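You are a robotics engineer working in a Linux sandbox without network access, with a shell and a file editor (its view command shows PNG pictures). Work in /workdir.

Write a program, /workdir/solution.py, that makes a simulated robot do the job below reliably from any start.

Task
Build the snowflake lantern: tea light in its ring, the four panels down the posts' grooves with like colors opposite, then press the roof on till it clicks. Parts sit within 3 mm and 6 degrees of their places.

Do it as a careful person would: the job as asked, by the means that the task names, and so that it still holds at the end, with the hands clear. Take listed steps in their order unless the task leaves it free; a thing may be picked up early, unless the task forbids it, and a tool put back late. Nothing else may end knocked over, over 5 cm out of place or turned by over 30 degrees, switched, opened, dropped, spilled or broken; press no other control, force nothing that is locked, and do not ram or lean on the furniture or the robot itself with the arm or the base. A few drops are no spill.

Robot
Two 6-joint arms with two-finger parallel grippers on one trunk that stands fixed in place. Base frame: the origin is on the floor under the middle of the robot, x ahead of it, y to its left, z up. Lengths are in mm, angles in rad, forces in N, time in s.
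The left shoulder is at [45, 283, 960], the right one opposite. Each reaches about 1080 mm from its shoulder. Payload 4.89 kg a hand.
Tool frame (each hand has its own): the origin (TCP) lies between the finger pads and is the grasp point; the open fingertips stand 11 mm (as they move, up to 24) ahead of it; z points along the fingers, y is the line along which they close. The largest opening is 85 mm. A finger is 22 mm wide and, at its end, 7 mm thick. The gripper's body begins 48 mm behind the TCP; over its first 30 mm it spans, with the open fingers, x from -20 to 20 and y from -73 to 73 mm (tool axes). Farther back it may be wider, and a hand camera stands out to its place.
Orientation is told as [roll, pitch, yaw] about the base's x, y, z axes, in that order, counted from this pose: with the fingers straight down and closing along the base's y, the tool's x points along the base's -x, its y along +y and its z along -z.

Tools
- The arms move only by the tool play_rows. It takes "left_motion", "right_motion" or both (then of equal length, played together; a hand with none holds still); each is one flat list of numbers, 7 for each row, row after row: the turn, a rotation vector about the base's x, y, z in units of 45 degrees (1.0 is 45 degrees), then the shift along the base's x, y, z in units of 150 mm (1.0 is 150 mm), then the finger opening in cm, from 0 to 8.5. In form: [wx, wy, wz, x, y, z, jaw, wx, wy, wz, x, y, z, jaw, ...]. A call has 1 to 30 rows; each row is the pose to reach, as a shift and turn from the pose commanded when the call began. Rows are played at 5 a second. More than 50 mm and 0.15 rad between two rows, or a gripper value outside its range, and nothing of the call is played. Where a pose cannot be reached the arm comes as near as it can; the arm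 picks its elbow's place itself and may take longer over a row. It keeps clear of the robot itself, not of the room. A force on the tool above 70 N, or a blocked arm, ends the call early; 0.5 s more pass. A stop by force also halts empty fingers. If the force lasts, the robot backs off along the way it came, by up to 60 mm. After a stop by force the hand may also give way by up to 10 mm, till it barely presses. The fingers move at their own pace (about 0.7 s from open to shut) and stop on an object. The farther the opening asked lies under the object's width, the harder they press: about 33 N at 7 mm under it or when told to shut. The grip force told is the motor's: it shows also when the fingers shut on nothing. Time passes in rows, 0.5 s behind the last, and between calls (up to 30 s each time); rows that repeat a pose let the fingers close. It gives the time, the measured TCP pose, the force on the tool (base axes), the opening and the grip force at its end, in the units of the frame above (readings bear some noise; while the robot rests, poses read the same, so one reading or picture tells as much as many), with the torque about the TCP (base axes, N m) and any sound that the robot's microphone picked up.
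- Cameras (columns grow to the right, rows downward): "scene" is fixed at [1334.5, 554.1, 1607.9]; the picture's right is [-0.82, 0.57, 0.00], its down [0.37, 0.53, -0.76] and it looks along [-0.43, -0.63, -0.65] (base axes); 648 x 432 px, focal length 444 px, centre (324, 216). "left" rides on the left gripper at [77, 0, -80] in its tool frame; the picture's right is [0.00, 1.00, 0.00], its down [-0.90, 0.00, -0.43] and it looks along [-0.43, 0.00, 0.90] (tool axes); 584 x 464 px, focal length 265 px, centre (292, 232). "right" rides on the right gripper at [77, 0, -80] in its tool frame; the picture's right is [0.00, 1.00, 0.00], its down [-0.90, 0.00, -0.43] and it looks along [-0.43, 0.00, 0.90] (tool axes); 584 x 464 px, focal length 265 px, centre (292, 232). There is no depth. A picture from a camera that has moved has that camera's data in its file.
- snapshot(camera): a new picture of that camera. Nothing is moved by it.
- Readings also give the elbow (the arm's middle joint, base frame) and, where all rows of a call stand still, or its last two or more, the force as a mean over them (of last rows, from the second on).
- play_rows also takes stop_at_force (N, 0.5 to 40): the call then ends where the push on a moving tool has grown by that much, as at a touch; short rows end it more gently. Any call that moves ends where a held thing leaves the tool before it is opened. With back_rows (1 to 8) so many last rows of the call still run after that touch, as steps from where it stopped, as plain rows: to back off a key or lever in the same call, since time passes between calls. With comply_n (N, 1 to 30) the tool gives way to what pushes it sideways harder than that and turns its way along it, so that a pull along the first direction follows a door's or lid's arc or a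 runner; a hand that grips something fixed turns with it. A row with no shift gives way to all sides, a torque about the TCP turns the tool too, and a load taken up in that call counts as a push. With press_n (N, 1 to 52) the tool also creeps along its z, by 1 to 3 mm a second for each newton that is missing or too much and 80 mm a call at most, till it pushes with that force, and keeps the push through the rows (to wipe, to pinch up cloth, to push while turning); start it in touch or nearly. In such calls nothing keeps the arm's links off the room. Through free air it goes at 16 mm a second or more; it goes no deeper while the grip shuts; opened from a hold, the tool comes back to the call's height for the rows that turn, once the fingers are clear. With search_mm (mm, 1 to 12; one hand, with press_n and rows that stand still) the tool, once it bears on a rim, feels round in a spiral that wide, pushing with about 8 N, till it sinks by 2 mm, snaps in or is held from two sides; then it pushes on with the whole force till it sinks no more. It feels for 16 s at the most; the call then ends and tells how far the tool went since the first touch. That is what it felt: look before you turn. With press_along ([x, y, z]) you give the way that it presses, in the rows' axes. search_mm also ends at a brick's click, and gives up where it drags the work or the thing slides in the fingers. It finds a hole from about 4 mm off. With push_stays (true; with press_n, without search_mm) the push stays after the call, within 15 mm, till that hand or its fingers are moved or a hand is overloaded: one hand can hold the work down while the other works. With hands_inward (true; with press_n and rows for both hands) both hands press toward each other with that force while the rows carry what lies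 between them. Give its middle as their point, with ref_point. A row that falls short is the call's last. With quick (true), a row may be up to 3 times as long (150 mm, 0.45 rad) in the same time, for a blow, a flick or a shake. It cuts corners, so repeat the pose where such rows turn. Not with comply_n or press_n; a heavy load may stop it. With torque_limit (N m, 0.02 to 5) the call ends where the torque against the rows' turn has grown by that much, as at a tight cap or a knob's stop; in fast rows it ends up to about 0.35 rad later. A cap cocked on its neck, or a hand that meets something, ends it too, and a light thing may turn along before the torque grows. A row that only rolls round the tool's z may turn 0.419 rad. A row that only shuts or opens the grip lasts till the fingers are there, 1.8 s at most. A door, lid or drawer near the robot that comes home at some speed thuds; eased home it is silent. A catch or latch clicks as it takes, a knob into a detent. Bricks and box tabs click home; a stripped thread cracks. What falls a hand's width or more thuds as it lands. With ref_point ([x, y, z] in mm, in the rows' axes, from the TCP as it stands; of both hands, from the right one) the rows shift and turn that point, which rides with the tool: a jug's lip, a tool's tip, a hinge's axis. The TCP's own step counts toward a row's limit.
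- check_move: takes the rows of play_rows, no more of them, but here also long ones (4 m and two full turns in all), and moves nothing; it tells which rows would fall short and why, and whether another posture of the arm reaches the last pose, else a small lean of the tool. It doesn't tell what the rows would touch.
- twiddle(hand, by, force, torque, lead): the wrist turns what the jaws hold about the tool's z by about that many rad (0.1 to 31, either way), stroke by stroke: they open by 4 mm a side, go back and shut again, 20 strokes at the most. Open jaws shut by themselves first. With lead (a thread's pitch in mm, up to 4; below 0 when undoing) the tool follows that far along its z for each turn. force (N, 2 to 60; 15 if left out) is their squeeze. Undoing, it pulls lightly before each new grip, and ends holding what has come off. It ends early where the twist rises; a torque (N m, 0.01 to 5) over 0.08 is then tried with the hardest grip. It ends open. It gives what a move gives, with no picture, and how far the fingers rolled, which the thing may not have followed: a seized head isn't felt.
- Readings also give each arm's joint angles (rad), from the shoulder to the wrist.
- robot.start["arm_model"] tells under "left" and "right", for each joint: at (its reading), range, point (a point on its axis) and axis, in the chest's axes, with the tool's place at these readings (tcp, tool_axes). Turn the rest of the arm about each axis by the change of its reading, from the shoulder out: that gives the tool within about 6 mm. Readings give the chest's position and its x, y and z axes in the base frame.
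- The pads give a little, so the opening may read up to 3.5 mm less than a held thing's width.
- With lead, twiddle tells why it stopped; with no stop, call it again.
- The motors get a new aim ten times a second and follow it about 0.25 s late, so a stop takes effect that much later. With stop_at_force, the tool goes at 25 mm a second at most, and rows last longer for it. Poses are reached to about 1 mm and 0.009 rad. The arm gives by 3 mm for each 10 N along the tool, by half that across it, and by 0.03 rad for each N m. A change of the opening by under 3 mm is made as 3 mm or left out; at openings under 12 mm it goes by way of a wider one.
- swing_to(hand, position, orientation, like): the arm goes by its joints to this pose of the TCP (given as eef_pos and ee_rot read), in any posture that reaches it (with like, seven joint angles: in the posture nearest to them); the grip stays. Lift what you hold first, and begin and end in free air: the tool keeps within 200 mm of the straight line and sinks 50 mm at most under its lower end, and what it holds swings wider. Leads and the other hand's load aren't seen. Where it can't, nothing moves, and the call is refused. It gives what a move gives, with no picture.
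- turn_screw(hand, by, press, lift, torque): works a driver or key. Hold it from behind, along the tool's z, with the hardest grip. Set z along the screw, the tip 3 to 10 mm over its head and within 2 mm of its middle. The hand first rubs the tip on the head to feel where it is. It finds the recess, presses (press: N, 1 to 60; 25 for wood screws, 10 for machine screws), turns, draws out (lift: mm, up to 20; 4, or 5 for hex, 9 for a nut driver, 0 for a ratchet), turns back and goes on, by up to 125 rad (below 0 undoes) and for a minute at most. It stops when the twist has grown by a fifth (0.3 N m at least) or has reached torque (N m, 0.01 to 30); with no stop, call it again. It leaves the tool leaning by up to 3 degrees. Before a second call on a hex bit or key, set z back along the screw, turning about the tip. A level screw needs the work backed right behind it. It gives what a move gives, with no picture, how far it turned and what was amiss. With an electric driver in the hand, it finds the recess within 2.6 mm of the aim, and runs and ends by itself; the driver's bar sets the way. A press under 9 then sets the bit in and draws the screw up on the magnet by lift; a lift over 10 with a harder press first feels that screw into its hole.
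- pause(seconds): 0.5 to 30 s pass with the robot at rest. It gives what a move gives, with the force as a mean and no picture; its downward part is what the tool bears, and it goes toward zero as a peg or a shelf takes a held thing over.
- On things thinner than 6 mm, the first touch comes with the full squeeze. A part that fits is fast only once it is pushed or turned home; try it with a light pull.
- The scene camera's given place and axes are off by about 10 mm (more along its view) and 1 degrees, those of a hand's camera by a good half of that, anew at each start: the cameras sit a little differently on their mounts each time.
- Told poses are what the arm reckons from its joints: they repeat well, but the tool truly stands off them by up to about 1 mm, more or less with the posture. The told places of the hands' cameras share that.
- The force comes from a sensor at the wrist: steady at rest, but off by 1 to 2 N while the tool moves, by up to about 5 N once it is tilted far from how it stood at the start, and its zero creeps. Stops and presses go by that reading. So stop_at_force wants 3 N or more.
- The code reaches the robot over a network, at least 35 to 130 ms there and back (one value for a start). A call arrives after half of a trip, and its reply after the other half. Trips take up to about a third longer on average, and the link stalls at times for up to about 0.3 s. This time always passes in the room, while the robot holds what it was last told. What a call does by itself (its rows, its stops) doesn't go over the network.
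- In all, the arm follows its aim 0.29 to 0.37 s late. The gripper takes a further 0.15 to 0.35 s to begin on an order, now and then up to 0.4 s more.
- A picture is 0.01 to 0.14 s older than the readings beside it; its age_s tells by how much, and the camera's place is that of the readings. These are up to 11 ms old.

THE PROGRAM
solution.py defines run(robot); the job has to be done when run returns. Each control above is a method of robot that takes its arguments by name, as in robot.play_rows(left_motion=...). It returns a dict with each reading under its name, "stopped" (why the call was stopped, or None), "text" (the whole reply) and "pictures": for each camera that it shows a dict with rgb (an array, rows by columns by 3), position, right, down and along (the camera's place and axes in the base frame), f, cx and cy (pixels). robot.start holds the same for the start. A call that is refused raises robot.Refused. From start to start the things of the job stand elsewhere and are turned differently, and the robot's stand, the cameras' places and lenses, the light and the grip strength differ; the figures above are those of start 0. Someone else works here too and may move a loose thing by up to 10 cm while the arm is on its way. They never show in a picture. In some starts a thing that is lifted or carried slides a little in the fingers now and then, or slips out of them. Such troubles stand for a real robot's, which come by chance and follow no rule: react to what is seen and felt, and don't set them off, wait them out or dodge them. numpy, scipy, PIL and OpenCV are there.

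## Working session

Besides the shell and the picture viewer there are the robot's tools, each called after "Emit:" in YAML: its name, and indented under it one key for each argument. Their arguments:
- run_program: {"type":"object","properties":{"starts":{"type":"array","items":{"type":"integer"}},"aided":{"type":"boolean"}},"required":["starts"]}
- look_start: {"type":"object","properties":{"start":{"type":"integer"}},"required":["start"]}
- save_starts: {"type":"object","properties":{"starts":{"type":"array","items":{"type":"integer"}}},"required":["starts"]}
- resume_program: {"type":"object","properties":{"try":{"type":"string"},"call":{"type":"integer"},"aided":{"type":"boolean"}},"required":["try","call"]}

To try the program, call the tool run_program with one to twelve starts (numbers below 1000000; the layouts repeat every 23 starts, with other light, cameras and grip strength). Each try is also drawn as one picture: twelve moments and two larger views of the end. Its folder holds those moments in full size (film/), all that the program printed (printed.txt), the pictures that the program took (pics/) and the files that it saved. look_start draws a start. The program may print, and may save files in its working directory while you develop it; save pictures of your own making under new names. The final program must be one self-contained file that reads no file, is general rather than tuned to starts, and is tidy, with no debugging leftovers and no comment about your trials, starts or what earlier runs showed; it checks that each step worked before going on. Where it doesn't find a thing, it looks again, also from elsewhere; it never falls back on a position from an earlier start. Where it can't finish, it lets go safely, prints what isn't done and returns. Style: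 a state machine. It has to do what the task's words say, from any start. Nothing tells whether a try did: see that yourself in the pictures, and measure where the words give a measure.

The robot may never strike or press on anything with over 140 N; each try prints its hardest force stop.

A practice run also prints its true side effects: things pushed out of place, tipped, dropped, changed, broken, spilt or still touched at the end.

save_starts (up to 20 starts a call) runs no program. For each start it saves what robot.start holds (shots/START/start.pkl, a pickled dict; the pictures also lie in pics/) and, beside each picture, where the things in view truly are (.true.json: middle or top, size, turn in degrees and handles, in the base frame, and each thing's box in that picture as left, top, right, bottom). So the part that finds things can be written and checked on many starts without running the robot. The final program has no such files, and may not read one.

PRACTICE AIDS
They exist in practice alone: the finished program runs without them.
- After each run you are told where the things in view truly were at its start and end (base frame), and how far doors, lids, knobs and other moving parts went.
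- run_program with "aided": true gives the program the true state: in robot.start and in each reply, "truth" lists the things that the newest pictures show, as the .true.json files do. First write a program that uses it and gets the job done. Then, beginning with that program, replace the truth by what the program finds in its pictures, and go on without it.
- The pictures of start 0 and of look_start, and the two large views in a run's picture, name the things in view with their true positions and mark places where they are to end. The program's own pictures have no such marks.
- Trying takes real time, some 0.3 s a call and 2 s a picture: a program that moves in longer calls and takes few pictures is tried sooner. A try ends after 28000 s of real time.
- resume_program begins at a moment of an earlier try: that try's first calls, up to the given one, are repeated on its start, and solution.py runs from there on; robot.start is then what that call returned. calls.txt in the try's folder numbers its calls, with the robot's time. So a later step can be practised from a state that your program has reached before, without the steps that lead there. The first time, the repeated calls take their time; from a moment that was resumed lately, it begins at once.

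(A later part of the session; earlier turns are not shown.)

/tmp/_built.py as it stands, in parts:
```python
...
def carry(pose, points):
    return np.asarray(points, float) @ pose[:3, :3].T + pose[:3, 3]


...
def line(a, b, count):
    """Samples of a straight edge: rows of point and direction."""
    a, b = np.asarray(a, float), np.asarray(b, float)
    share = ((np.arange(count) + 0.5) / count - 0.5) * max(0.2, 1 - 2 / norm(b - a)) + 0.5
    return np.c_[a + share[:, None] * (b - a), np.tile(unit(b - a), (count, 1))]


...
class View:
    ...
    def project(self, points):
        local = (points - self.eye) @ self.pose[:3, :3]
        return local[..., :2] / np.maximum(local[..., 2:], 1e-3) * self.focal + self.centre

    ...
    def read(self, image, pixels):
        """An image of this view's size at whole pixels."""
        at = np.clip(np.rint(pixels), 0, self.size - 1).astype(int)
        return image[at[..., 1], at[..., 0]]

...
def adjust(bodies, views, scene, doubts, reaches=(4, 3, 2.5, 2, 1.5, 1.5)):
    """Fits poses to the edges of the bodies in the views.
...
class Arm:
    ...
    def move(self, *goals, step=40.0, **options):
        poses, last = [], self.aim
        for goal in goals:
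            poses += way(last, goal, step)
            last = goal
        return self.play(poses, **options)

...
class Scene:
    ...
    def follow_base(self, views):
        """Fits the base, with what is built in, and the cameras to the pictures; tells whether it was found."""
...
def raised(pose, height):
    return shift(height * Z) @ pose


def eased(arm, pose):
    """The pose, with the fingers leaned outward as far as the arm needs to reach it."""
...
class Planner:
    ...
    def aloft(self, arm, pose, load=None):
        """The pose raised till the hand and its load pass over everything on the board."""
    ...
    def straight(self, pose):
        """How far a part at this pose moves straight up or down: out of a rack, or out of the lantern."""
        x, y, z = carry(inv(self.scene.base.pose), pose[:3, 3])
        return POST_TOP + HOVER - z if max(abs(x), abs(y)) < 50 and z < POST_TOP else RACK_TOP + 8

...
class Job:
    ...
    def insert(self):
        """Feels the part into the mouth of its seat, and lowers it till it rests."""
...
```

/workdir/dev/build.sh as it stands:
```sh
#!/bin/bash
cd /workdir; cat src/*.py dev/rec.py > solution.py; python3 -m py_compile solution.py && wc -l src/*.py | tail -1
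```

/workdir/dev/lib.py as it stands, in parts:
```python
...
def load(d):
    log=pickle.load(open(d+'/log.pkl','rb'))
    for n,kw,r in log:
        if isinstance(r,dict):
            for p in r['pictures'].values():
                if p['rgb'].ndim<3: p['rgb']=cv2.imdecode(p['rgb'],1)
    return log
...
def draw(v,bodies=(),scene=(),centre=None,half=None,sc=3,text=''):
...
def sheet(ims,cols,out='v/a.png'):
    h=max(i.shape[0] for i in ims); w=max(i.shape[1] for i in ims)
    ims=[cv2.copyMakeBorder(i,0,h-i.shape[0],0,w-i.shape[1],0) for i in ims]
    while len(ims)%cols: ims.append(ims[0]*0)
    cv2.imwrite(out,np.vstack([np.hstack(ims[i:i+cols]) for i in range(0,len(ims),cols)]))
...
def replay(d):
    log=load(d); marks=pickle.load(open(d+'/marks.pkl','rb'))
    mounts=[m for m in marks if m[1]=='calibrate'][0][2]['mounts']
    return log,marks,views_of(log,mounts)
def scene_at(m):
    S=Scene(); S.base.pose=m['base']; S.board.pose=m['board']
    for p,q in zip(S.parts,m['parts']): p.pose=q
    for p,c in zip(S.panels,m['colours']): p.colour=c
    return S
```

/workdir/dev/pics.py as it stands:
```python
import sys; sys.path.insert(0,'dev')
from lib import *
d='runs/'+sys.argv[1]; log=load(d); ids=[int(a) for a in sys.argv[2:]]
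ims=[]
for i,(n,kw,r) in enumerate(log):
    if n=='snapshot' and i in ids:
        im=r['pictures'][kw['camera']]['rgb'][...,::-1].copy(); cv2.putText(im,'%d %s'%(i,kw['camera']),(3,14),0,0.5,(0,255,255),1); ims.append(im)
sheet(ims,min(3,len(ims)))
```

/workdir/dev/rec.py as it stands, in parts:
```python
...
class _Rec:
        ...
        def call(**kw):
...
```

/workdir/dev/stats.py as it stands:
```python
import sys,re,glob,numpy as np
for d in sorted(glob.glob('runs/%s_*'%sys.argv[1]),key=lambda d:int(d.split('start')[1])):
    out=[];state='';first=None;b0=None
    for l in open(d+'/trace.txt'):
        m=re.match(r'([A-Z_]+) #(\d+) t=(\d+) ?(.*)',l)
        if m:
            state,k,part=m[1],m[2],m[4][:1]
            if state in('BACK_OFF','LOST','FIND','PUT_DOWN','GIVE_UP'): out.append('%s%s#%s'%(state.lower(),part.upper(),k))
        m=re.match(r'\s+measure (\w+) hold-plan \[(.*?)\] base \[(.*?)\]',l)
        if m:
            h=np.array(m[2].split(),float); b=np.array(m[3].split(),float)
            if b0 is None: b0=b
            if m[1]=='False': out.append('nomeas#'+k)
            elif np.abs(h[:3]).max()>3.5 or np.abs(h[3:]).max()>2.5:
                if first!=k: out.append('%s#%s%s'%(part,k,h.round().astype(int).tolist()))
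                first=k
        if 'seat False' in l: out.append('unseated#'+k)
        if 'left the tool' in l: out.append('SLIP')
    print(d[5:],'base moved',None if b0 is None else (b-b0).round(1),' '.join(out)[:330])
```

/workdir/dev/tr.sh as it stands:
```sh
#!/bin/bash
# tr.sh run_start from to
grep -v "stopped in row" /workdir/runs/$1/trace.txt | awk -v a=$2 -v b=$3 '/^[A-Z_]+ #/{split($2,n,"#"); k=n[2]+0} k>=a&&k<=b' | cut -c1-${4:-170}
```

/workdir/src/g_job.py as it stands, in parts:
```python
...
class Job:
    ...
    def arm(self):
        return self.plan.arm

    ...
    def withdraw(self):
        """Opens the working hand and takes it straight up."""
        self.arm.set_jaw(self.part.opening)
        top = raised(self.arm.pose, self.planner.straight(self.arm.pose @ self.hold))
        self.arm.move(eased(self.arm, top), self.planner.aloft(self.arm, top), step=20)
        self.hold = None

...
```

```bash
cd /workdir && python3 - <<'E'
p='src/g_job.py'; s=open(p).read()
s=s.replace('''        top = raised(self.arm.pose, self.planner.straight(self.arm.pose @ self.hold))
        self.arm.move(eased(self.arm, top), self.planner.aloft(self.arm, top), step=20)
''','''        top = raised(self.arm.pose, max(45, self.planner.straight(self.arm.pose @ self.hold)))
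        self.arm.move(eased(self.arm, top), self.planner.aloft(self.arm, top))
''')
open(p,'w').write(s)
E
bash dev/build.sh
```

```text
 1438 total
```

Emit:
run_program:
  starts: [113,114,115,116,117,118,119,120,121,122,123,124]

```text
start 113: the program ran to its end; ended at 348 s after 198 calls; force stops 0; side effects: none; picture: runs/013_start113/film.png
truly, at the start (base frame, mm): battery tea light middle [845.0, -194.0, 826.0], turned -17.0 degrees; red lantern panel middle [794.0, 122.0, 856.0], turned -90.0 degrees; green lantern panel middle [882.0, 122.0, 856.0], turned -90.0 degrees; red lantern panel middle [882.0, 14.0, 856.0], turned -90.0 degrees; green lantern panel middle [794.0, 14.0, 856.0], turned -90.0 degrees; lantern roof middle [825.0, -337.0, 837.0], turned 78.0 degrees
truly, at the end (base frame, mm): red lantern panel middle [797.0, -101.0, 868.0], turned -90.0 degrees; green lantern panel middle [838.0, -60.0, 868.0], turned 0.0 degrees; red lantern panel middle [879.0, -100.0, 868.0], turned -90.0 degrees; green lantern panel middle [838.0, -141.0, 868.0], turned 0.0 degrees; lantern roof middle [838.0, -100.0, 938.0], turned 90.0 degrees
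The lantern is built.
t=348 calls=199 {'find': 0, 'approach': 6, 'back_off': 0, 'lost': 0, 'put_down': 0}

start 114: the program ran to its end; ended at 277 s after 131 calls; force stops 0; side effects: none; picture: runs/013_start114/film.png
truly, at the start (base frame, mm): battery tea light middle [943.0, 186.0, 824.0], turned 158.0 degrees; red lantern panel middle [794.0, 272.0, 856.0], turned -90.0 degrees; green lantern panel middle [882.0, 272.0, 856.0], turned -90.0 degrees; red lantern panel middle [882.0, 164.0, 856.0], turned -90.0 degrees; green lantern panel middle [794.0, 164.0, 856.0], turned -90.0 degrees; lantern roof middle [869.0, -99.0, 837.0], turned 93.0 degrees; lantern base middle [838.0, 50.0, 862.0], turned -90.0 degrees; lantern project board middle [838.0, 50.0, 812.0], turned -90.0 degrees
truly, at the end (base frame, mm): battery tea light middle [837.0, 47.0, 838.0], turned 147.0 degrees; red lantern panel middle [878.0, 49.0, 868.0], turned 91.0 degrees; green lantern panel middle [835.0, 273.0, 826.0], turned -90.0 degrees; red lantern panel middle [882.0, 164.0, 856.0], turned -90.0 degrees; green lantern panel middle [794.0, 164.0, 856.0], turned -90.0 degrees; lantern roof middle [869.0, -99.0, 837.0], turned 93.0 degrees
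Not built in: panel, panel, panel, roof
t=277 calls=132 {'find': 0, 'approach': 4, 'back_off': 8, 'lost': 0, 'put_down': 1}

start 115: the program ran to its end; ended at 357 s after 211 calls; force stops 0; side effects: none; picture: runs/013_start115/film.png
truly, at the start (base frame, mm): battery tea light middle [728.0, -29.0, 822.0], turned 88.0 degrees; red lantern panel middle [794.0, 222.0, 856.0], turned -90.0 degrees; green lantern panel middle [882.0, 222.0, 856.0], turned -90.0 degrees; red lantern panel middle [882.0, 114.0, 856.0], turned -90.0 degrees; green lantern panel middle [794.0, 114.0, 856.0], turned -90.0 degrees; lantern roof middle [938.0, -254.0, 836.0], turned -39.0 degrees
truly, at the end (base frame, mm): red lantern panel middle [879.0, 0.0, 868.0], turned -90.0 degrees; green lantern panel middle [838.0, 41.0, 868.0], turned 0.0 degrees; red lantern panel middle [797.0, 0.0, 868.0], turned -90.0 degrees; green lantern panel middle [838.0, -41.0, 868.0], turned 180.0 degrees; lantern roof middle [838.0, 0.0, 938.0], turned 0.0 degrees
The lantern is built.
t=357 calls=212 {'find': 0, 'approach': 6, 'back_off': 0, 'lost': 0, 'put_down': 0}

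start 116: the program ran to its end; ended at 343 s after 183 calls; force stops 0; side effects: none; picture: runs/013_start116/film.png
truly, at the start (base frame, mm): battery tea light middle [726.0, -185.0, 822.0], turned -132.0 degrees; red lantern panel middle [794.0, 172.0, 856.0], turned -90.0 degrees; green lantern panel middle [882.0, 172.0, 856.0], turned -90.0 degrees; red lantern panel middle [882.0, 64.0, 856.0], turned -90.0 degrees; green lantern panel middle [794.0, 64.0, 856.0], turned -90.0 degrees; lantern roof middle [878.0, -308.0, 837.0], turned -6.0 degrees
truly, at the end (base frame, mm): red lantern panel middle [879.0, -50.0, 868.0], turned -90.0 degrees; green lantern panel middle [839.0, -9.0, 868.0], turned 0.0 degrees; red lantern panel middle [797.0, -50.0, 868.0], turned -90.0 degrees; green lantern panel middle [838.0, -91.0, 868.0], turned 0.0 degrees; lantern roof middle [838.0, -50.0, 938.0], turned 0.0 degrees
The lantern is built.
t=343 calls=184 {'find': 0, 'approach': 6, 'back_off': 0, 'lost': 0, 'put_down': 0}

start 117: the program ran to its end; ended at 343 s after 181 calls; force stops 0; side effects: none; picture: runs/013_start117/film.png
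truly, at the start (base frame, mm): battery tea light middle [724.0, 10.0, 822.0], turned -49.0 degrees; red lantern panel middle [794.0, 172.0, 856.0], turned -90.0 degrees; green lantern panel middle [882.0, 172.0, 856.0], turned -90.0 degrees; red lantern panel middle [882.0, 64.0, 856.0], turned -90.0 degrees; green lantern panel middle [794.0, 64.0, 856.0], turned -90.0 degrees; lantern roof middle [885.0, -291.0, 837.0], turned 81.0 degrees; lantern base middle [838.0, -50.0, 862.0], turned -90.0 degrees; lantern project board middle [838.0, -50.0, 812.0], turned -90.0 degrees
truly, at the end (base frame, mm): red lantern panel middle [879.0, -50.0, 868.0], turned -90.0 degrees; green lantern panel middle [838.0, -9.0, 868.0], turned 0.0 degrees; red lantern panel middle [797.0, -50.0, 868.0], turned -90.0 degrees; green lantern panel middle [839.0, -91.0, 868.0], turned 0.0 degrees; lantern roof middle [838.0, -50.0, 938.0], turned 90.0 degrees
The lantern is built.
t=343 calls=182 {'find': 0, 'approach': 6, 'back_off': 0, 'lost': 0, 'put_down': 0}

start 118: the program ran to its end; ended at 380 s after 199 calls; force stops 0; side effects: none; picture: runs/013_start118/film.png
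truly, at the start (base frame, mm): battery tea light middle [892.0, -139.0, 824.0], turned 74.0 degrees; red lantern panel middle [744.0, 172.0, 856.0], turned -90.0 degrees; green lantern panel middle [832.0, 172.0, 856.0], turned -90.0 degrees; red lantern panel middle [832.0, 64.0, 856.0], turned -90.0 degrees; green lantern panel middle [744.0, 64.0, 856.0], turned -90.0 degrees; lantern roof middle [843.0, -265.0, 837.0], turned -81.0 degrees; lantern base middle [788.0, -50.0, 862.0], turned -90.0 degrees; lantern project board middle [788.0, -50.0, 812.0], turned -90.0 degrees; white background card middle [970.0, 350.0, 800.0], turned -94.0 degrees; large acrylic block middle [955.0, 225.0, 806.0], turned -82.0 degrees; art brush middle [915.0, 570.0, 805.0], turned -88.0 degrees
truly, at the end (base frame, mm): green lantern panel middle [788.0, -9.0, 868.0], turned 0.0 degrees; red lantern panel middle [747.0, -50.0, 868.0], turned 90.0 degrees; green lantern panel middle [788.0, -91.0, 868.0], turned 0.0 degrees; lantern roof middle [788.0, -50.0, 938.0], turned -90.0 degrees
The lantern is built.
t=380 calls=200 {'find': 0, 'approach': 7, 'back_off': 0, 'lost': 0, 'put_down': 1}

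start 119: the program ran to its end; ended at 344 s after 196 calls; force stops 0; side effects: none; picture: runs/013_start119/film.png
truly, at the start (base frame, mm): battery tea light middle [930.0, -194.0, 826.0], turned -50.0 degrees; red lantern panel middle [794.0, 72.0, 856.0], turned -90.0 degrees; green lantern panel middle [882.0, 72.0, 856.0], turned -90.0 degrees; red lantern panel middle [882.0, -36.0, 856.0], turned -90.0 degrees; green lantern panel middle [794.0, -36.0, 856.0], turned -90.0 degrees; lantern roof middle [802.0, -386.0, 837.0], turned -132.0 degrees; lantern base middle [838.0, -150.0, 862.0], turned -90.0 degrees; lantern project board middle [838.0, -150.0, 812.0], turned -90.0 degrees
truly, at the end (base frame, mm): red lantern panel middle [797.0, -150.0, 868.0], turned -90.0 degrees; green lantern panel middle [838.0, -109.0, 868.0], turned 0.0 degrees; lantern roof middle [838.0, -150.0, 938.0], turned -90.0 degrees
The lantern is built.
t=344 calls=197 {'find': 0, 'approach': 6, 'back_off': 0, 'lost': 0, 'put_down': 0}

start 120: the program ran to its end; ended at 332 s after 181 calls; force stops 0; side effects: none; picture: runs/013_start120/film.png
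truly, at the start (base frame, mm): battery tea light middle [727.0, -14.0, 822.0], turned 158.0 degrees; red lantern panel middle [794.0, 222.0, 856.0], turned -90.0 degrees; green lantern panel middle [882.0, 222.0, 856.0], turned -90.0 degrees; red lantern panel middle [882.0, 114.0, 856.0], turned -90.0 degrees; green lantern panel middle [794.0, 114.0, 856.0], turned -90.0 degrees; lantern roof middle [881.0, -269.0, 837.0], turned 24.0 degrees; lantern base middle [838.0, 0.0, 862.0], turned -90.0 degrees; lantern project board middle [838.0, 0.0, 812.0], turned -90.0 degrees
truly, at the end (base frame, mm): green lantern panel middle [839.0, 41.0, 868.0], turned 0.0 degrees; red lantern panel middle [798.0, 1.0, 868.0], turned -90.0 degrees; green lantern panel middle [839.0, -41.0, 868.0], turned 180.0 degrees; lantern roof middle [839.0, 0.0, 938.0], turned 90.0 degrees
The lantern is built.
t=332 calls=182 {'find': 0, 'approach': 6, 'back_off': 0, 'lost': 0, 'put_down': 0}

start 121: the program ran to its end; ended at 463 s after 310 calls; force stops 0; side effects: none; picture: runs/013_start121/film.png
truly, at the start (base frame, mm): battery tea light middle [702.0, -113.0, 826.0], turned -110.0 degrees; red lantern panel middle [744.0, 222.0, 856.0], turned -90.0 degrees; green lantern panel middle [832.0, 222.0, 856.0], turned -90.0 degrees; red lantern panel middle [832.0, 114.0, 856.0], turned -90.0 degrees; green lantern panel middle [744.0, 114.0, 856.0], turned -90.0 degrees; lantern roof middle [766.0, -273.0, 837.0], turned 69.0 degrees; lantern base middle [788.0, 0.0, 862.0], turned -90.0 degrees; lantern project board middle [788.0, 0.0, 812.0], turned -90.0 degrees; large acrylic block middle [955.0, 275.0, 806.0], turned -82.0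 degrees
truly, at the end (base frame, mm): green lantern panel middle [787.0, 41.0, 868.0], turned 0.0 degrees; red lantern panel middle [746.0, 1.0, 868.0], turned 90.0 degrees; green lantern panel middle [787.0, -40.0, 868.0], turned 0.0 degrees; lantern roof middle [787.0, 0.0, 938.0], turned 90.0 degrees
The lantern is built.
t=463 calls=311 {'find': 0, 'approach': 6, 'back_off': 5, 'lost': 0, 'put_down': 0}

start 122: the program ran to its end; ended at 326 s after 181 calls; force stops 0; side effects: none; picture: runs/013_start122/film.png
truly, at the start (base frame, mm): battery tea light middle [726.0, -168.0, 822.0], turned 151.0 degrees; red lantern panel middle [794.0, 222.0, 856.0], turned -90.0 degrees; green lantern panel middle [882.0, 222.0, 856.0], turned -90.0 degrees; red lantern panel middle [882.0, 114.0, 856.0], turned -90.0 degrees; green lantern panel middle [794.0, 114.0, 856.0], turned -90.0 degrees; lantern roof middle [928.0, -179.0, 837.0], turned 70.0 degrees
truly, at the end (base frame, mm): red lantern panel middle [879.0, 0.0, 868.0], turned -90.0 degrees; green lantern panel middle [838.0, 41.0, 868.0], turned 0.0 degrees; red lantern panel middle [797.0, 0.0, 868.0], turned -90.0 degrees; green lantern panel middle [838.0, -41.0, 868.0], turned 180.0 degrees; lantern roof middle [838.0, 0.0, 938.0], turned 90.0 degrees
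The lantern is built.
t=326 calls=182 {'find': 0, 'approach': 6, 'back_off': 0, 'lost': 0, 'put_down': 0}

start 123: the program ran to its end; ended at 395 s after 265 calls; force stops 0; side effects: none; picture: runs/013_start123/film.png
truly, at the start (base frame, mm): battery tea light middle [750.0, -209.0, 826.0], turned 58.0 degrees; red lantern panel middle [794.0, 172.0, 856.0], turned -90.0 degrees; green lantern panel middle [882.0, 172.0, 856.0], turned -90.0 degrees; red lantern panel middle [882.0, 64.0, 856.0], turned -90.0 degrees; green lantern panel middle [794.0, 64.0, 856.0], turned -90.0 degrees; lantern roof middle [874.0, -198.0, 837.0], turned 14.0 degrees; lantern base middle [838.0, -50.0, 862.0], turned -90.0 degrees; lantern project board middle [838.0, -50.0, 812.0], turned -90.0 degrees
truly, at the end (base frame, mm): green lantern panel middle [839.0, -9.0, 868.0], turned 0.0 degrees; red lantern panel middle [796.0, -49.0, 868.0], turned -90.0 degrees; green lantern panel middle [837.0, -91.0, 868.0], turned 180.0 degrees; lantern roof middle [838.0, -50.0, 938.0], turned -1.0 degrees
The lantern is built.
t=395 calls=266 {'find': 0, 'approach': 6, 'back_off': 3, 'lost': 0, 'put_down': 0}

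start 124: the program ran to its end; ended at 390 s after 240 calls; force stops 0; side effects: none; picture: runs/013_start124/film.png
truly, at the start (base frame, mm): battery tea light middle [732.0, -21.0, 823.0], turned -21.0 degrees; red lantern panel middle [794.0, 72.0, 856.0], turned -90.0 degrees; green lantern panel middle [882.0, 72.0, 856.0], turned -90.0 degrees; red lantern panel middle [882.0, -36.0, 856.0], turned -90.0 degrees; green lantern panel middle [794.0, -36.0, 856.0], turned -90.0 degrees; lantern roof middle [866.0, -440.0, 836.0], turned -14.0 degrees; lantern base middle [838.0, -150.0, 862.0], turned -90.0 degrees
truly, at the end (base frame, mm): red lantern panel middle [797.0, -150.0, 868.0], turned -90.0 degrees; green lantern panel middle [838.0, -110.0, 868.0], turned 0.0 degrees; green lantern panel middle [838.0, -191.0, 868.0], turned 0.0 degrees; lantern roof middle [838.0, -150.0, 938.0], turned 0.0 degrees
The lantern is built.
t=390 calls=241 {'find': 0, 'approach': 6, 'back_off': 2, 'lost': 0, 'put_down': 0}
```

```bash
cd /workdir && python3 dev/stats.py 013; dev/tr.sh 013_start114 84 135 | head -60
```

```text
013_start113 base moved [-0.6  0.   0.1] 
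013_start114 base moved [-1.1  0.   0. ] put_downT#28 back_offP#80 p#81[0, -1, -4, 0, -1, 0] nomeas#105 back_offP#107 nomeas#108 back_offP#110 nomeas#111 back_offP#113 nomeas#114 back_offP#116 nomeas#117 back_offP#119 nomeas#120 back_offP#122 nomeas#123 back_offP#125 give_upP#125
013_start115 base moved [ 0.  -0.1 -0.1] 
013_start116 base moved [-0.4 -0.4  0.1] 
013_start117 base moved [ 0.1 -0.5  0.2] 
013_start118 base moved [-0.4 -1.  -0.2] put_downT#28 p#142[0, 0, -19, 0, -1, 0]
013_start119 base moved [-0.1  0.6  0.2] p#53[2, 0, -6, 0, -2, 0] p#84[0, 0, -12, 0, 0, 0] p#122[-5, -1, -6, 0, 3, 0]
013_start120 base moved [ 0.7  0.  -0.2] p#53[0, 0, 4, 0, 2, 0]
013_start121 base moved [-0.8  0.1 -0.2] p#59[5, 0, -3, 0, -2, 0] p#143[0, 0, 6, 0, 1, 0] back_offP#177 back_offP#210 p#211[0, 0, 4, 0, 1, 0] back_offP#226 p#227[0, 0, 4, 0, 0, 0] back_offP#251 p#252[0, 0, 5, 0, 1, 0] back_offP#261 p#262[8, 0, -9, 0, -5, 0]
013_start122 base moved [ 0.  -0.2 -0.3] p#113[-1, 0, -12, 0, 1, 0]
013_start123 base moved [-0.2  0.4 -0.4] back_offP#137 back_offP#146 back_offP#177 p#211[-2, 0, -7, 0, 2, 0] r#235[0, 0, -4, 0, -3, 0]
013_start124 base moved [-0.5  0.2  0. ] p#102[-1, 0, -4, 0, 2, 0] back_offP#117 p#118[-2, 1, -12, 0, 2, 0] back_offP#175 p#176[-2, 1, -12, 0, 2, 0]
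INSERT #87 t=183 panel
   lower 100.0 False h=100.3 [-0.2  0.2 -0.4]
   lower 17.0 False h=16.9 [ 0.  -0.6 -0.4]
   lower 7.0 True h=12.2 [-0.5 -0.2  0.4]
RELEASE #90 t=195 panel
      conf panel True ['1.00/24', '1.00/38']
   seat True [ 0.  -0.3  0.3 -0.1 -0.2 -0. ]
CHOOSE #95 t=203 panel
APPROACH #96 t=207 panel
      conf panel True ['1.00/44']
   plan left c1.2 lean10 final [ -0. -41.] (array([884.4, 272.1, 810.5]), 2)
GRASP #98 t=212 panel
   width 2.0 force [0.7 0.3 0. ]
TRANSPORT #102 t=218 panel
   eye [  -0.4 -279.7  182.7] w 4.0
ALIGN #105 t=229 panel
   measure False hold-plan [-0.7  0.5  0.   0.3  0.2 -0.1] base [837.5  49.8   0.1]
BACK_OFF #107 t=229 panel
ALIGN #108 t=233 panel
   measure False hold-plan [-0.7  0.5  0.   0.3  0.2 -0.1] base [837.5  49.8   0.1]
BACK_OFF #110 t=233 panel
ALIGN #111 t=238 panel
   measure False hold-plan [-0.7  0.5  0.   0.3  0.2 -0.1] base [837.5  49.8   0.1]
BACK_OFF #113 t=238 panel
ALIGN #114 t=242 panel
   measure False hold-plan [-0.7  0.5  0.   0.3  0.2 -0.1] base [837.5  49.8   0.1]
BACK_OFF #116 t=242 panel
ALIGN #117 t=247 panel
   measure False hold-plan [-0.7  0.5  0.   0.3  0.2 -0.1] base [837.5  49.8   0.1]
BACK_OFF #119 t=247 panel
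ALIGN #120 t=251 panel
   measure False hold-plan [-0.7  0.5  0.   0.3  0.2 -0.1] base [837.5  49.8   0.1]
BACK_OFF #122 t=251 panel
ALIGN #123 t=256 panel
   measure False hold-plan [-0.7  0.5  0.   0.3  0.2 -0.1] base [837.5  49.8   0.1]
BACK_OFF #125 t=256 panel
GIVE_UP #125 t=256 panel
   lower -3.1 True h=33.5 [ 0.1 -0.4  2.1]
```

```bash
cd /workdir && for s in 121 123 124; do echo == $s; grep -v "stopped in row\|conf" runs/013_start$s/trace.txt | grep -B7 "^BACK_OFF" | grep -v "^ALIGN\|^INSERT\|eye\|^TRANS" | cut -c1-120| head -40; done
```

```text
== 121
   steer True #157 off 0.37 [ 0.4  0.2 98.6  0.1 -0.1 -0.1]
   measure True hold-plan [-0.5 -0.5  2.8 -0.2  0.5  0.1] base [787.6   0.2   0.1]
   steer True #161 off 0.19 [-0.2 -0.  99.3 -0.2 -0.  -0.1]
   measure True hold-plan [-0.5 -0.4  5.8 -0.1  0.6  0. ] base [787.6   0.3   0.1]
   steer True #168 off 0.37 [-0.1 -0.3 99.  -0.2  0.1 -0.2]
   measure True hold-plan [-0.4 -0.4  0.1 -0.1  0.5  0.1] base [787.6  -0.    0.1]
   steer True #177 off 0.23 [-0.2 -0.2 99.2 -0.2 -0.  -0.1]
BACK_OFF #177 t=309 panel
--
   steer True #188 off 0.13 [-0.1 -0.  99.2  0.   0.2 -0.1]
   measure True hold-plan [-0.4 -0.3 -3.3 -0.2  0.5  0.1] base [787.6   0.    0. ]
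   steer True #197 off 0.30 [-0.1 -0.3 98.9 -0.1  0.2 -0. ]
   measure True hold-plan [-0.9 -0.3 -0.8 -0.2  0.5  0.1] base [787.6   0.4   0. ]
   steer True #205 off 0.41 [-0.4 -0.2 98.8 -0.1  0.2 -0. ]
   measure True hold-plan [-0.3 -0.4  2.3 -0.2  0.5  0.1] base [787.5   0.    0. ]
   steer True #210 off 0.27 [ 0.   0.3 99.1  0.3 -0.  -0. ]
BACK_OFF #210 t=333 panel
--
   steer True #215 off 0.14 [ 0.1  0.7 99.3 -0.1 -0.3 -0.1]
   measure True hold-plan [-0.8 -0.5 -2.6 -0.2  0.7  0.1] base [788.    0.1  -0. ]
   steer True #222 off 0.40 [ 0.3  1.2 99.2 -0.   0.2  0.1]
   measure True hold-plan [-0.6 -0.8 -0.8 -0.2  0.9  0.1] base [788.3   0.1  -0. ]
   lower 100.0 False h=100.1 [-1.4 -0.1 -0.7]
   lower 17.0 True h=22.6 [-0.2  0.7  0.4]
BACK_OFF #226 t=351 panel
--
   steer True #236 off 0.32 [ 0.3 -0.9 98.7 -0.1  0.  -0.1]
   measure True hold-plan [-0.4 -0.1 -1.2 -0.1  0.6  0.1] base [788.2   0.2  -0. ]
   steer True #239 off 0.29 [ 0.3 -1.1 99.6 -0.1  0.  -0. ]
   measure True hold-plan [-0.5 -0.3  1.7 -0.3  0.6  0.1] base [787.6   0.1  -0. ]
   steer True #243 off 0.30 [-0.2 -0.5 98.8  0.   0.1  0. ]
   measure True hold-plan [-0.7 -0.4  4.2 -0.3  0.5  0.1] base [787.7   0.3  -0. ]
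   steer True #251 off 0.28 [-0.3 -0.8 98.6  0.1  0.  -0. ]
BACK_OFF #251 t=370 panel
   measure True hold-plan [-0.4 -0.4  5.4 -0.1  0.6  0.1] base [787.9   0.1  -0. ]
   steer True #257 off 0.29 [ 0.5  0.3 98.8  0.1  0.1  0. ]
   measure True hold-plan [-0.3 -0.4  4.8 -0.1  0.8  0.1] base [787.9   0.1  -0. ]
   lower 100.0 False h=100.2 [ 0.5  0.5 -0.8]
   lower 17.0 True h=28.2 [0.  0.5 0.3]
BACK_OFF #261 t=383 panel
== 123
   steer True #122 off 0.18 [ 0.2 -0.1 99.3 -0.   0.1  0.1]
   measure True hold-plan [ 0.4  0.9  0.2  0.   0.6 -0. ] base [838.1 -50.2  -0. ]
   steer True #130 off 0.31 [-0.3 -0.3 99.1  0.   0.3  0.1]
   measure True hold-plan [ 0.  -0.2  0.1 -0.1  0.7 -0.1] base [838.3 -50.1  -0. ]
   steer True #133 off 0.14 [ 0.   0.1 99.1  0.1 -0.1  0. ]
   measure True hold-plan [ 0.3  0.6  0.2 -0.   0.5  0. ] base [838.2 -50.1  -0. ]
   steer True #137 off 0.31 [ 0.3 -0.2 99.   0.1 -0.3  0.1]
BACK_OFF #137 t=236 panel
   measure True hold-plan [ 0.9 -0.1  0.1 -0.1  0.5 -0. ] base [838.  -50.2   0. ]
   steer True #143 off 0.28 [-0.2  0.2 98.9 -0.1  0.1  0.1]
   measure True hold-plan [ 0.4 -0.2 -0.1 -0.1  0.6 -0. ] base [838.1 -50.2  -0.1]
   lower 100.0 True h=107.3 [-0.5  0.1  0.8]
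BACK_OFF #146 t=243 panel
--
   steer True #157 off 0.19 [ 0.2  0.7 98.7  0.1  0.1  0.1]
   measure True hold-plan [ 0.1  0.7  0.  -0.   0.5  0. ] base [838.3 -50.1  -0. ]
   steer True #160 off 0.13 [-0.1  0.8 98.5  0.1  0.1  0.1]
   measure True hold-plan [ 0.5 -0.4  0.2 -0.1  0.3 -0.1] base [838.2 -50.3  -0. ]
   steer True #163 off 0.28 [-0.1  1.  99.6 -0.1 -0.1  0.1]
   measure True hold-plan [ 0.6  0.  -0.5 -0.1  0.5 -0. ] base [838.2 -50.2  -0.1]
   steer True #177 off 0.40 [ 0.   0.5 98.3  0.1  0.3 -0.1]
BACK_OFF #177 t=264 panel
== 124
   measure True hold-plan [-1.   1.1 -3.7  0.   1.9 -0.1] base [ 837.9 -150.9   -0.1]
   steer True #112 off 0.38 [ 0.2  0.4 99.5  0.2  0.4  0. ]
   measure True hold-plan [-1.1  1.1 -3.5 -0.   1.9 -0. ] base [ 838.  -151.1   -0.1]
   lower 100.0 False h=99.7 [-0.7  0.3  1.1]
   lower 17.0 False h=19.0 [-0.5  0.3  4.8]
   lower 7.0 True h=19.0 [-0.6  0.3  2.3]
BACK_OFF #117 t=222 panel
--
   steer True #139 off 0.40 [ 0.1 -0.3 98.9 -0.  -0.  -0.2]
   measure True hold-plan [ -2.1   1.  -12.4   0.    2.7  -0. ] base [ 838.  -150.7   -0.2]
   steer True #148 off 0.45 [ 0.2 -0.3 99.2 -0.1 -0.2 -0.2]
   measure True hold-plan [ -1.7   0.1 -12.8   0.    2.5  -0.2] base [ 837.8 -151.    -0.2]
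   steer True #162 off 0.64 [ 0.1  0.5 99.1  0.2  0.2  0.3]
   measure True hold-plan [ -1.7   1.  -12.5  -0.    2.6  -0. ] base [ 837.8 -150.8   -0.2]
   steer True #175 off 0.35 [ 0.1  0.2 98.7  0.   0.  -0.3]
BACK_OFF #175 t=273 panel
```

```bash
cd /workdir && cat > dev/overlay.py <<'E'
import sys; sys.path.insert(0,'dev')
from lib import *
# overlay.py run call... : the two pictures of a measure, with the fitted part
d='runs/'+sys.argv[1]; log,marks,views=replay(d); ims=[]
for k in map(int,sys.argv[2:]):
    m=[m for m in marks if m[1]=='measure' and m[0]>k][0]; S=scene_at(m[2]); part=S.parts[m[2]['part']]
    for v in [v for v in views if m[0]-2<=v.i<m[0]]:
        ims.append(draw(v,[part,S.base],S,carry(part.pose,part.middle),110,2,'%d %s'%(v.i,v.cam)))
sheet(ims,4)
E
python3 dev/pics.py 013_start114 97 105 106; cp v/a.png v/b.png; python3 dev/overlay.py 013_start121 157 161 168 177; python3 - <<'E'
import pickle
log=pickle.load(open('runs/013_start114/log.pkl','rb'))
for i in range(101,105):
    r=log[i][2]; a='left'
    print(i,r['t'],r[a+'_eef_pos'],r[a+'_grip_width'],r[a+'_grip_force'],r[a+'_force'],r['stopped'],r.get('heard'))
E
```

```text
101 218.0 [881.5, 272.4, 896.4] 2.0 18.5 [0.7, 0.3, 0.0] None None
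102 219.5 [881.4, 272.3, 920.4] 2.0 18.9 [0.1, 0.0, -0.2] None None
103 224.2 [837.2, 8.4, 1023.9] 4.0 20.9 [0.3, 1.3, 1.9] None None
104 228.7 [837.4, 8.7, 1023.8] 4.0 21.3 [0.3, 1.2, 1.2] None None
```

View /workdir/v/b.png

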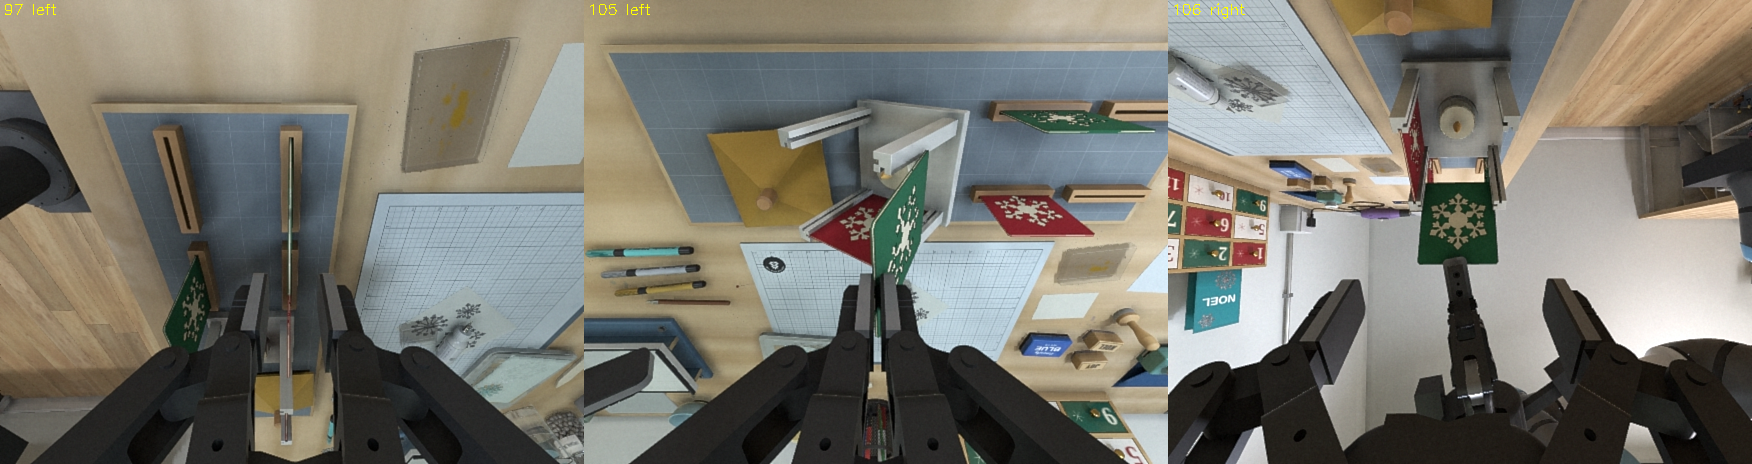

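View /workdir/v/a.png

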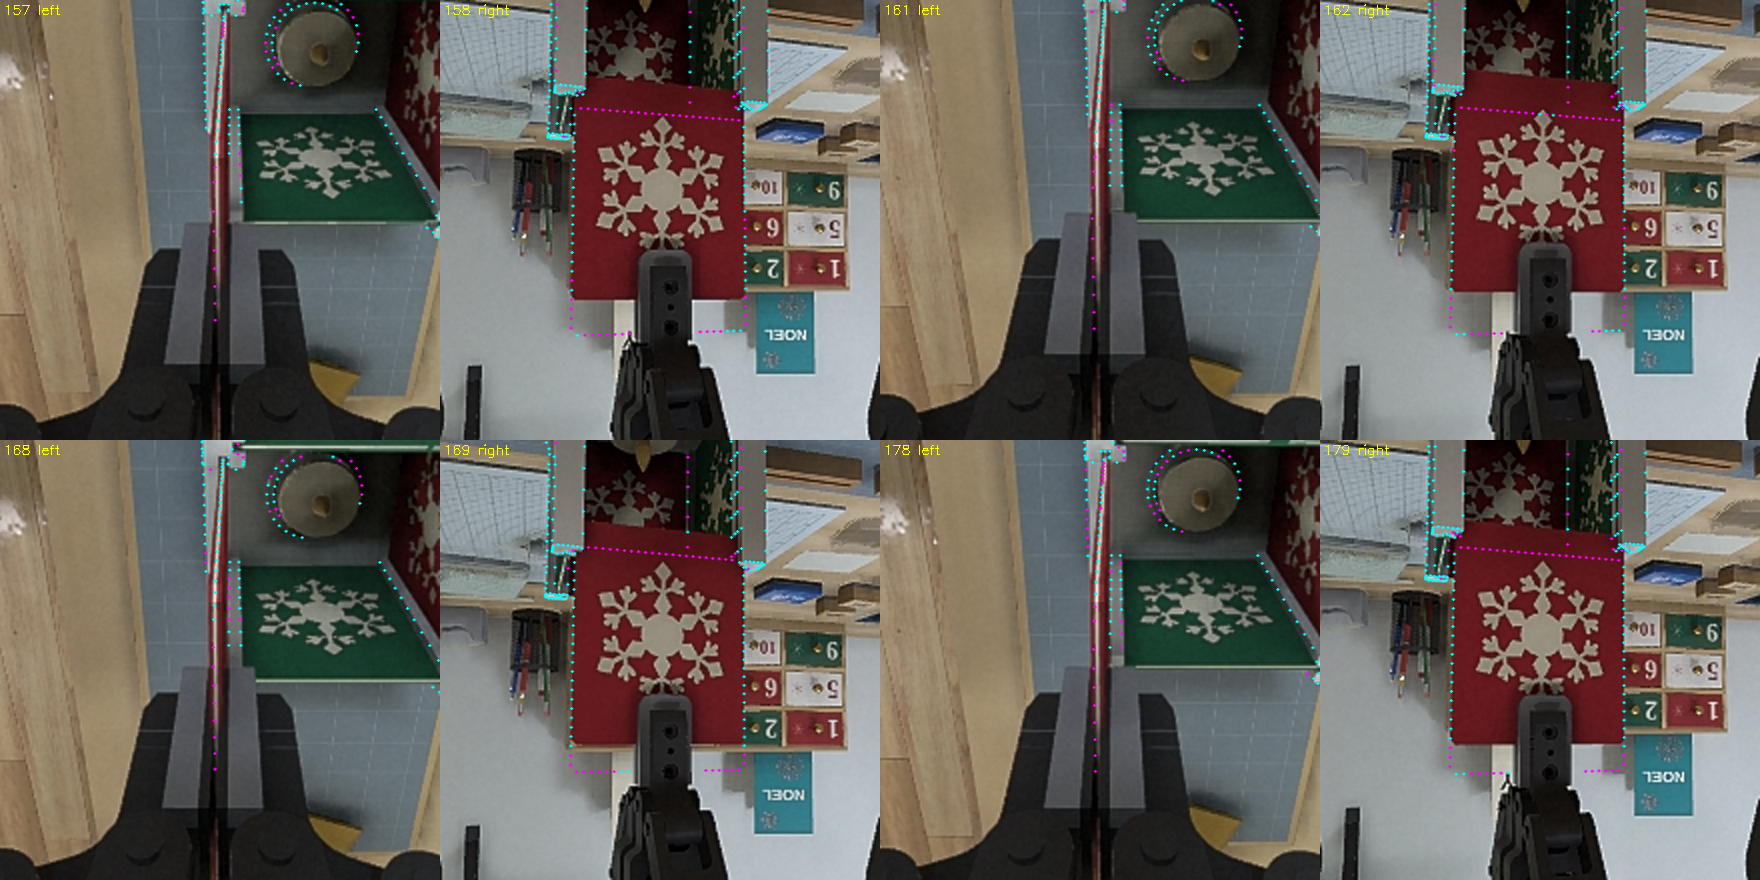

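```bash
cd /workdir && cat > dev/t_flake.py <<'E'
import sys; sys.path.insert(0,'dev')
from lib import *
ims=[];acc=[]
xs,zs=np.meshgrid(np.arange(-42,42,0.2),np.arange(98,-4,-0.2))
P=np.stack([xs,0*xs,zs],-1)
for r in ('013_start113','013_start115','013_start116','013_start117','012_start102','012_start104'):
    log,marks,views=replay('runs/'+r)
    for m in marks:
        if m[1]=='measure' and 1<=m[2]['part']<=4:
            S=scene_at(m[2]); part=S.parts[m[2]['part']]; v=[v for v in views if v.i==m[0]-1][0]
            adjust([part],[v],S,{part:[3,1,3,0.5,2,0.5]},(2,1.5,1.5))
            side=np.sign(carry(inv(part.pose),v.eye)[1])
            px=v.project(carry(part.pose,P*[side,1,1]+[0,side,0])).astype(np.float32)
            im=cv2.remap(v.rgb,px,None,cv2.INTER_CUBIC); acc.append(im.min(2)/np.percentile(im.min(2)[150:350,150:270],90))
            if len(acc)%12==1: ims.append(np.clip(im,0,255).astype(np.uint8)[...,::-1])
A=np.median(acc,0); np.save('dev/flake.npy',A); print(len(acc))
big=cv2.cvtColor(np.clip(cv2.resize(A,None,fx=2,fy=2)*230,0,255).astype(np.uint8),cv2.COLOR_GRAY2BGR)
for x in range(-40,41,10): cv2.line(big,((x+42)*10,0),((x+42)*10,1020),(0,0,255),1)
for z in range(0,95,10): cv2.line(big,(0,(98-z)*10),(840,(98-z)*10),(0,0,255),1); cv2.putText(big,str(z),(0,(98-z)*10),0,0.5,(0,255,255))
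sheet(ims[:4],2); cv2.imwrite('v/a.png',np.hstack([big,cv2.imread('v/a.png')]))
E
python3 dev/t_flake.py; cp v/a.png v/b.png; python3 - <<'E'
import sys; sys.path.insert(0,'dev')
from lib import *
log,marks,views=replay('runs/013_start123'); ims=[]
for k in (122,130,133,138,143,157):
    m=[m for m in marks if m[1]=='measure' and m[0]>k][0]; S=scene_at(m[2]); part=S.parts[m[2]['part']]
    v=[v for v in views if v.i==m[0]-2][0]; S.follow_base([v])
    ims.append(draw(v,[part,S.base],S,carry(part.pose,[0,0,20]),75,4,'%d %s'%(v.i,v.cam)))
sheet(ims,3)
E
```

```text
49
```

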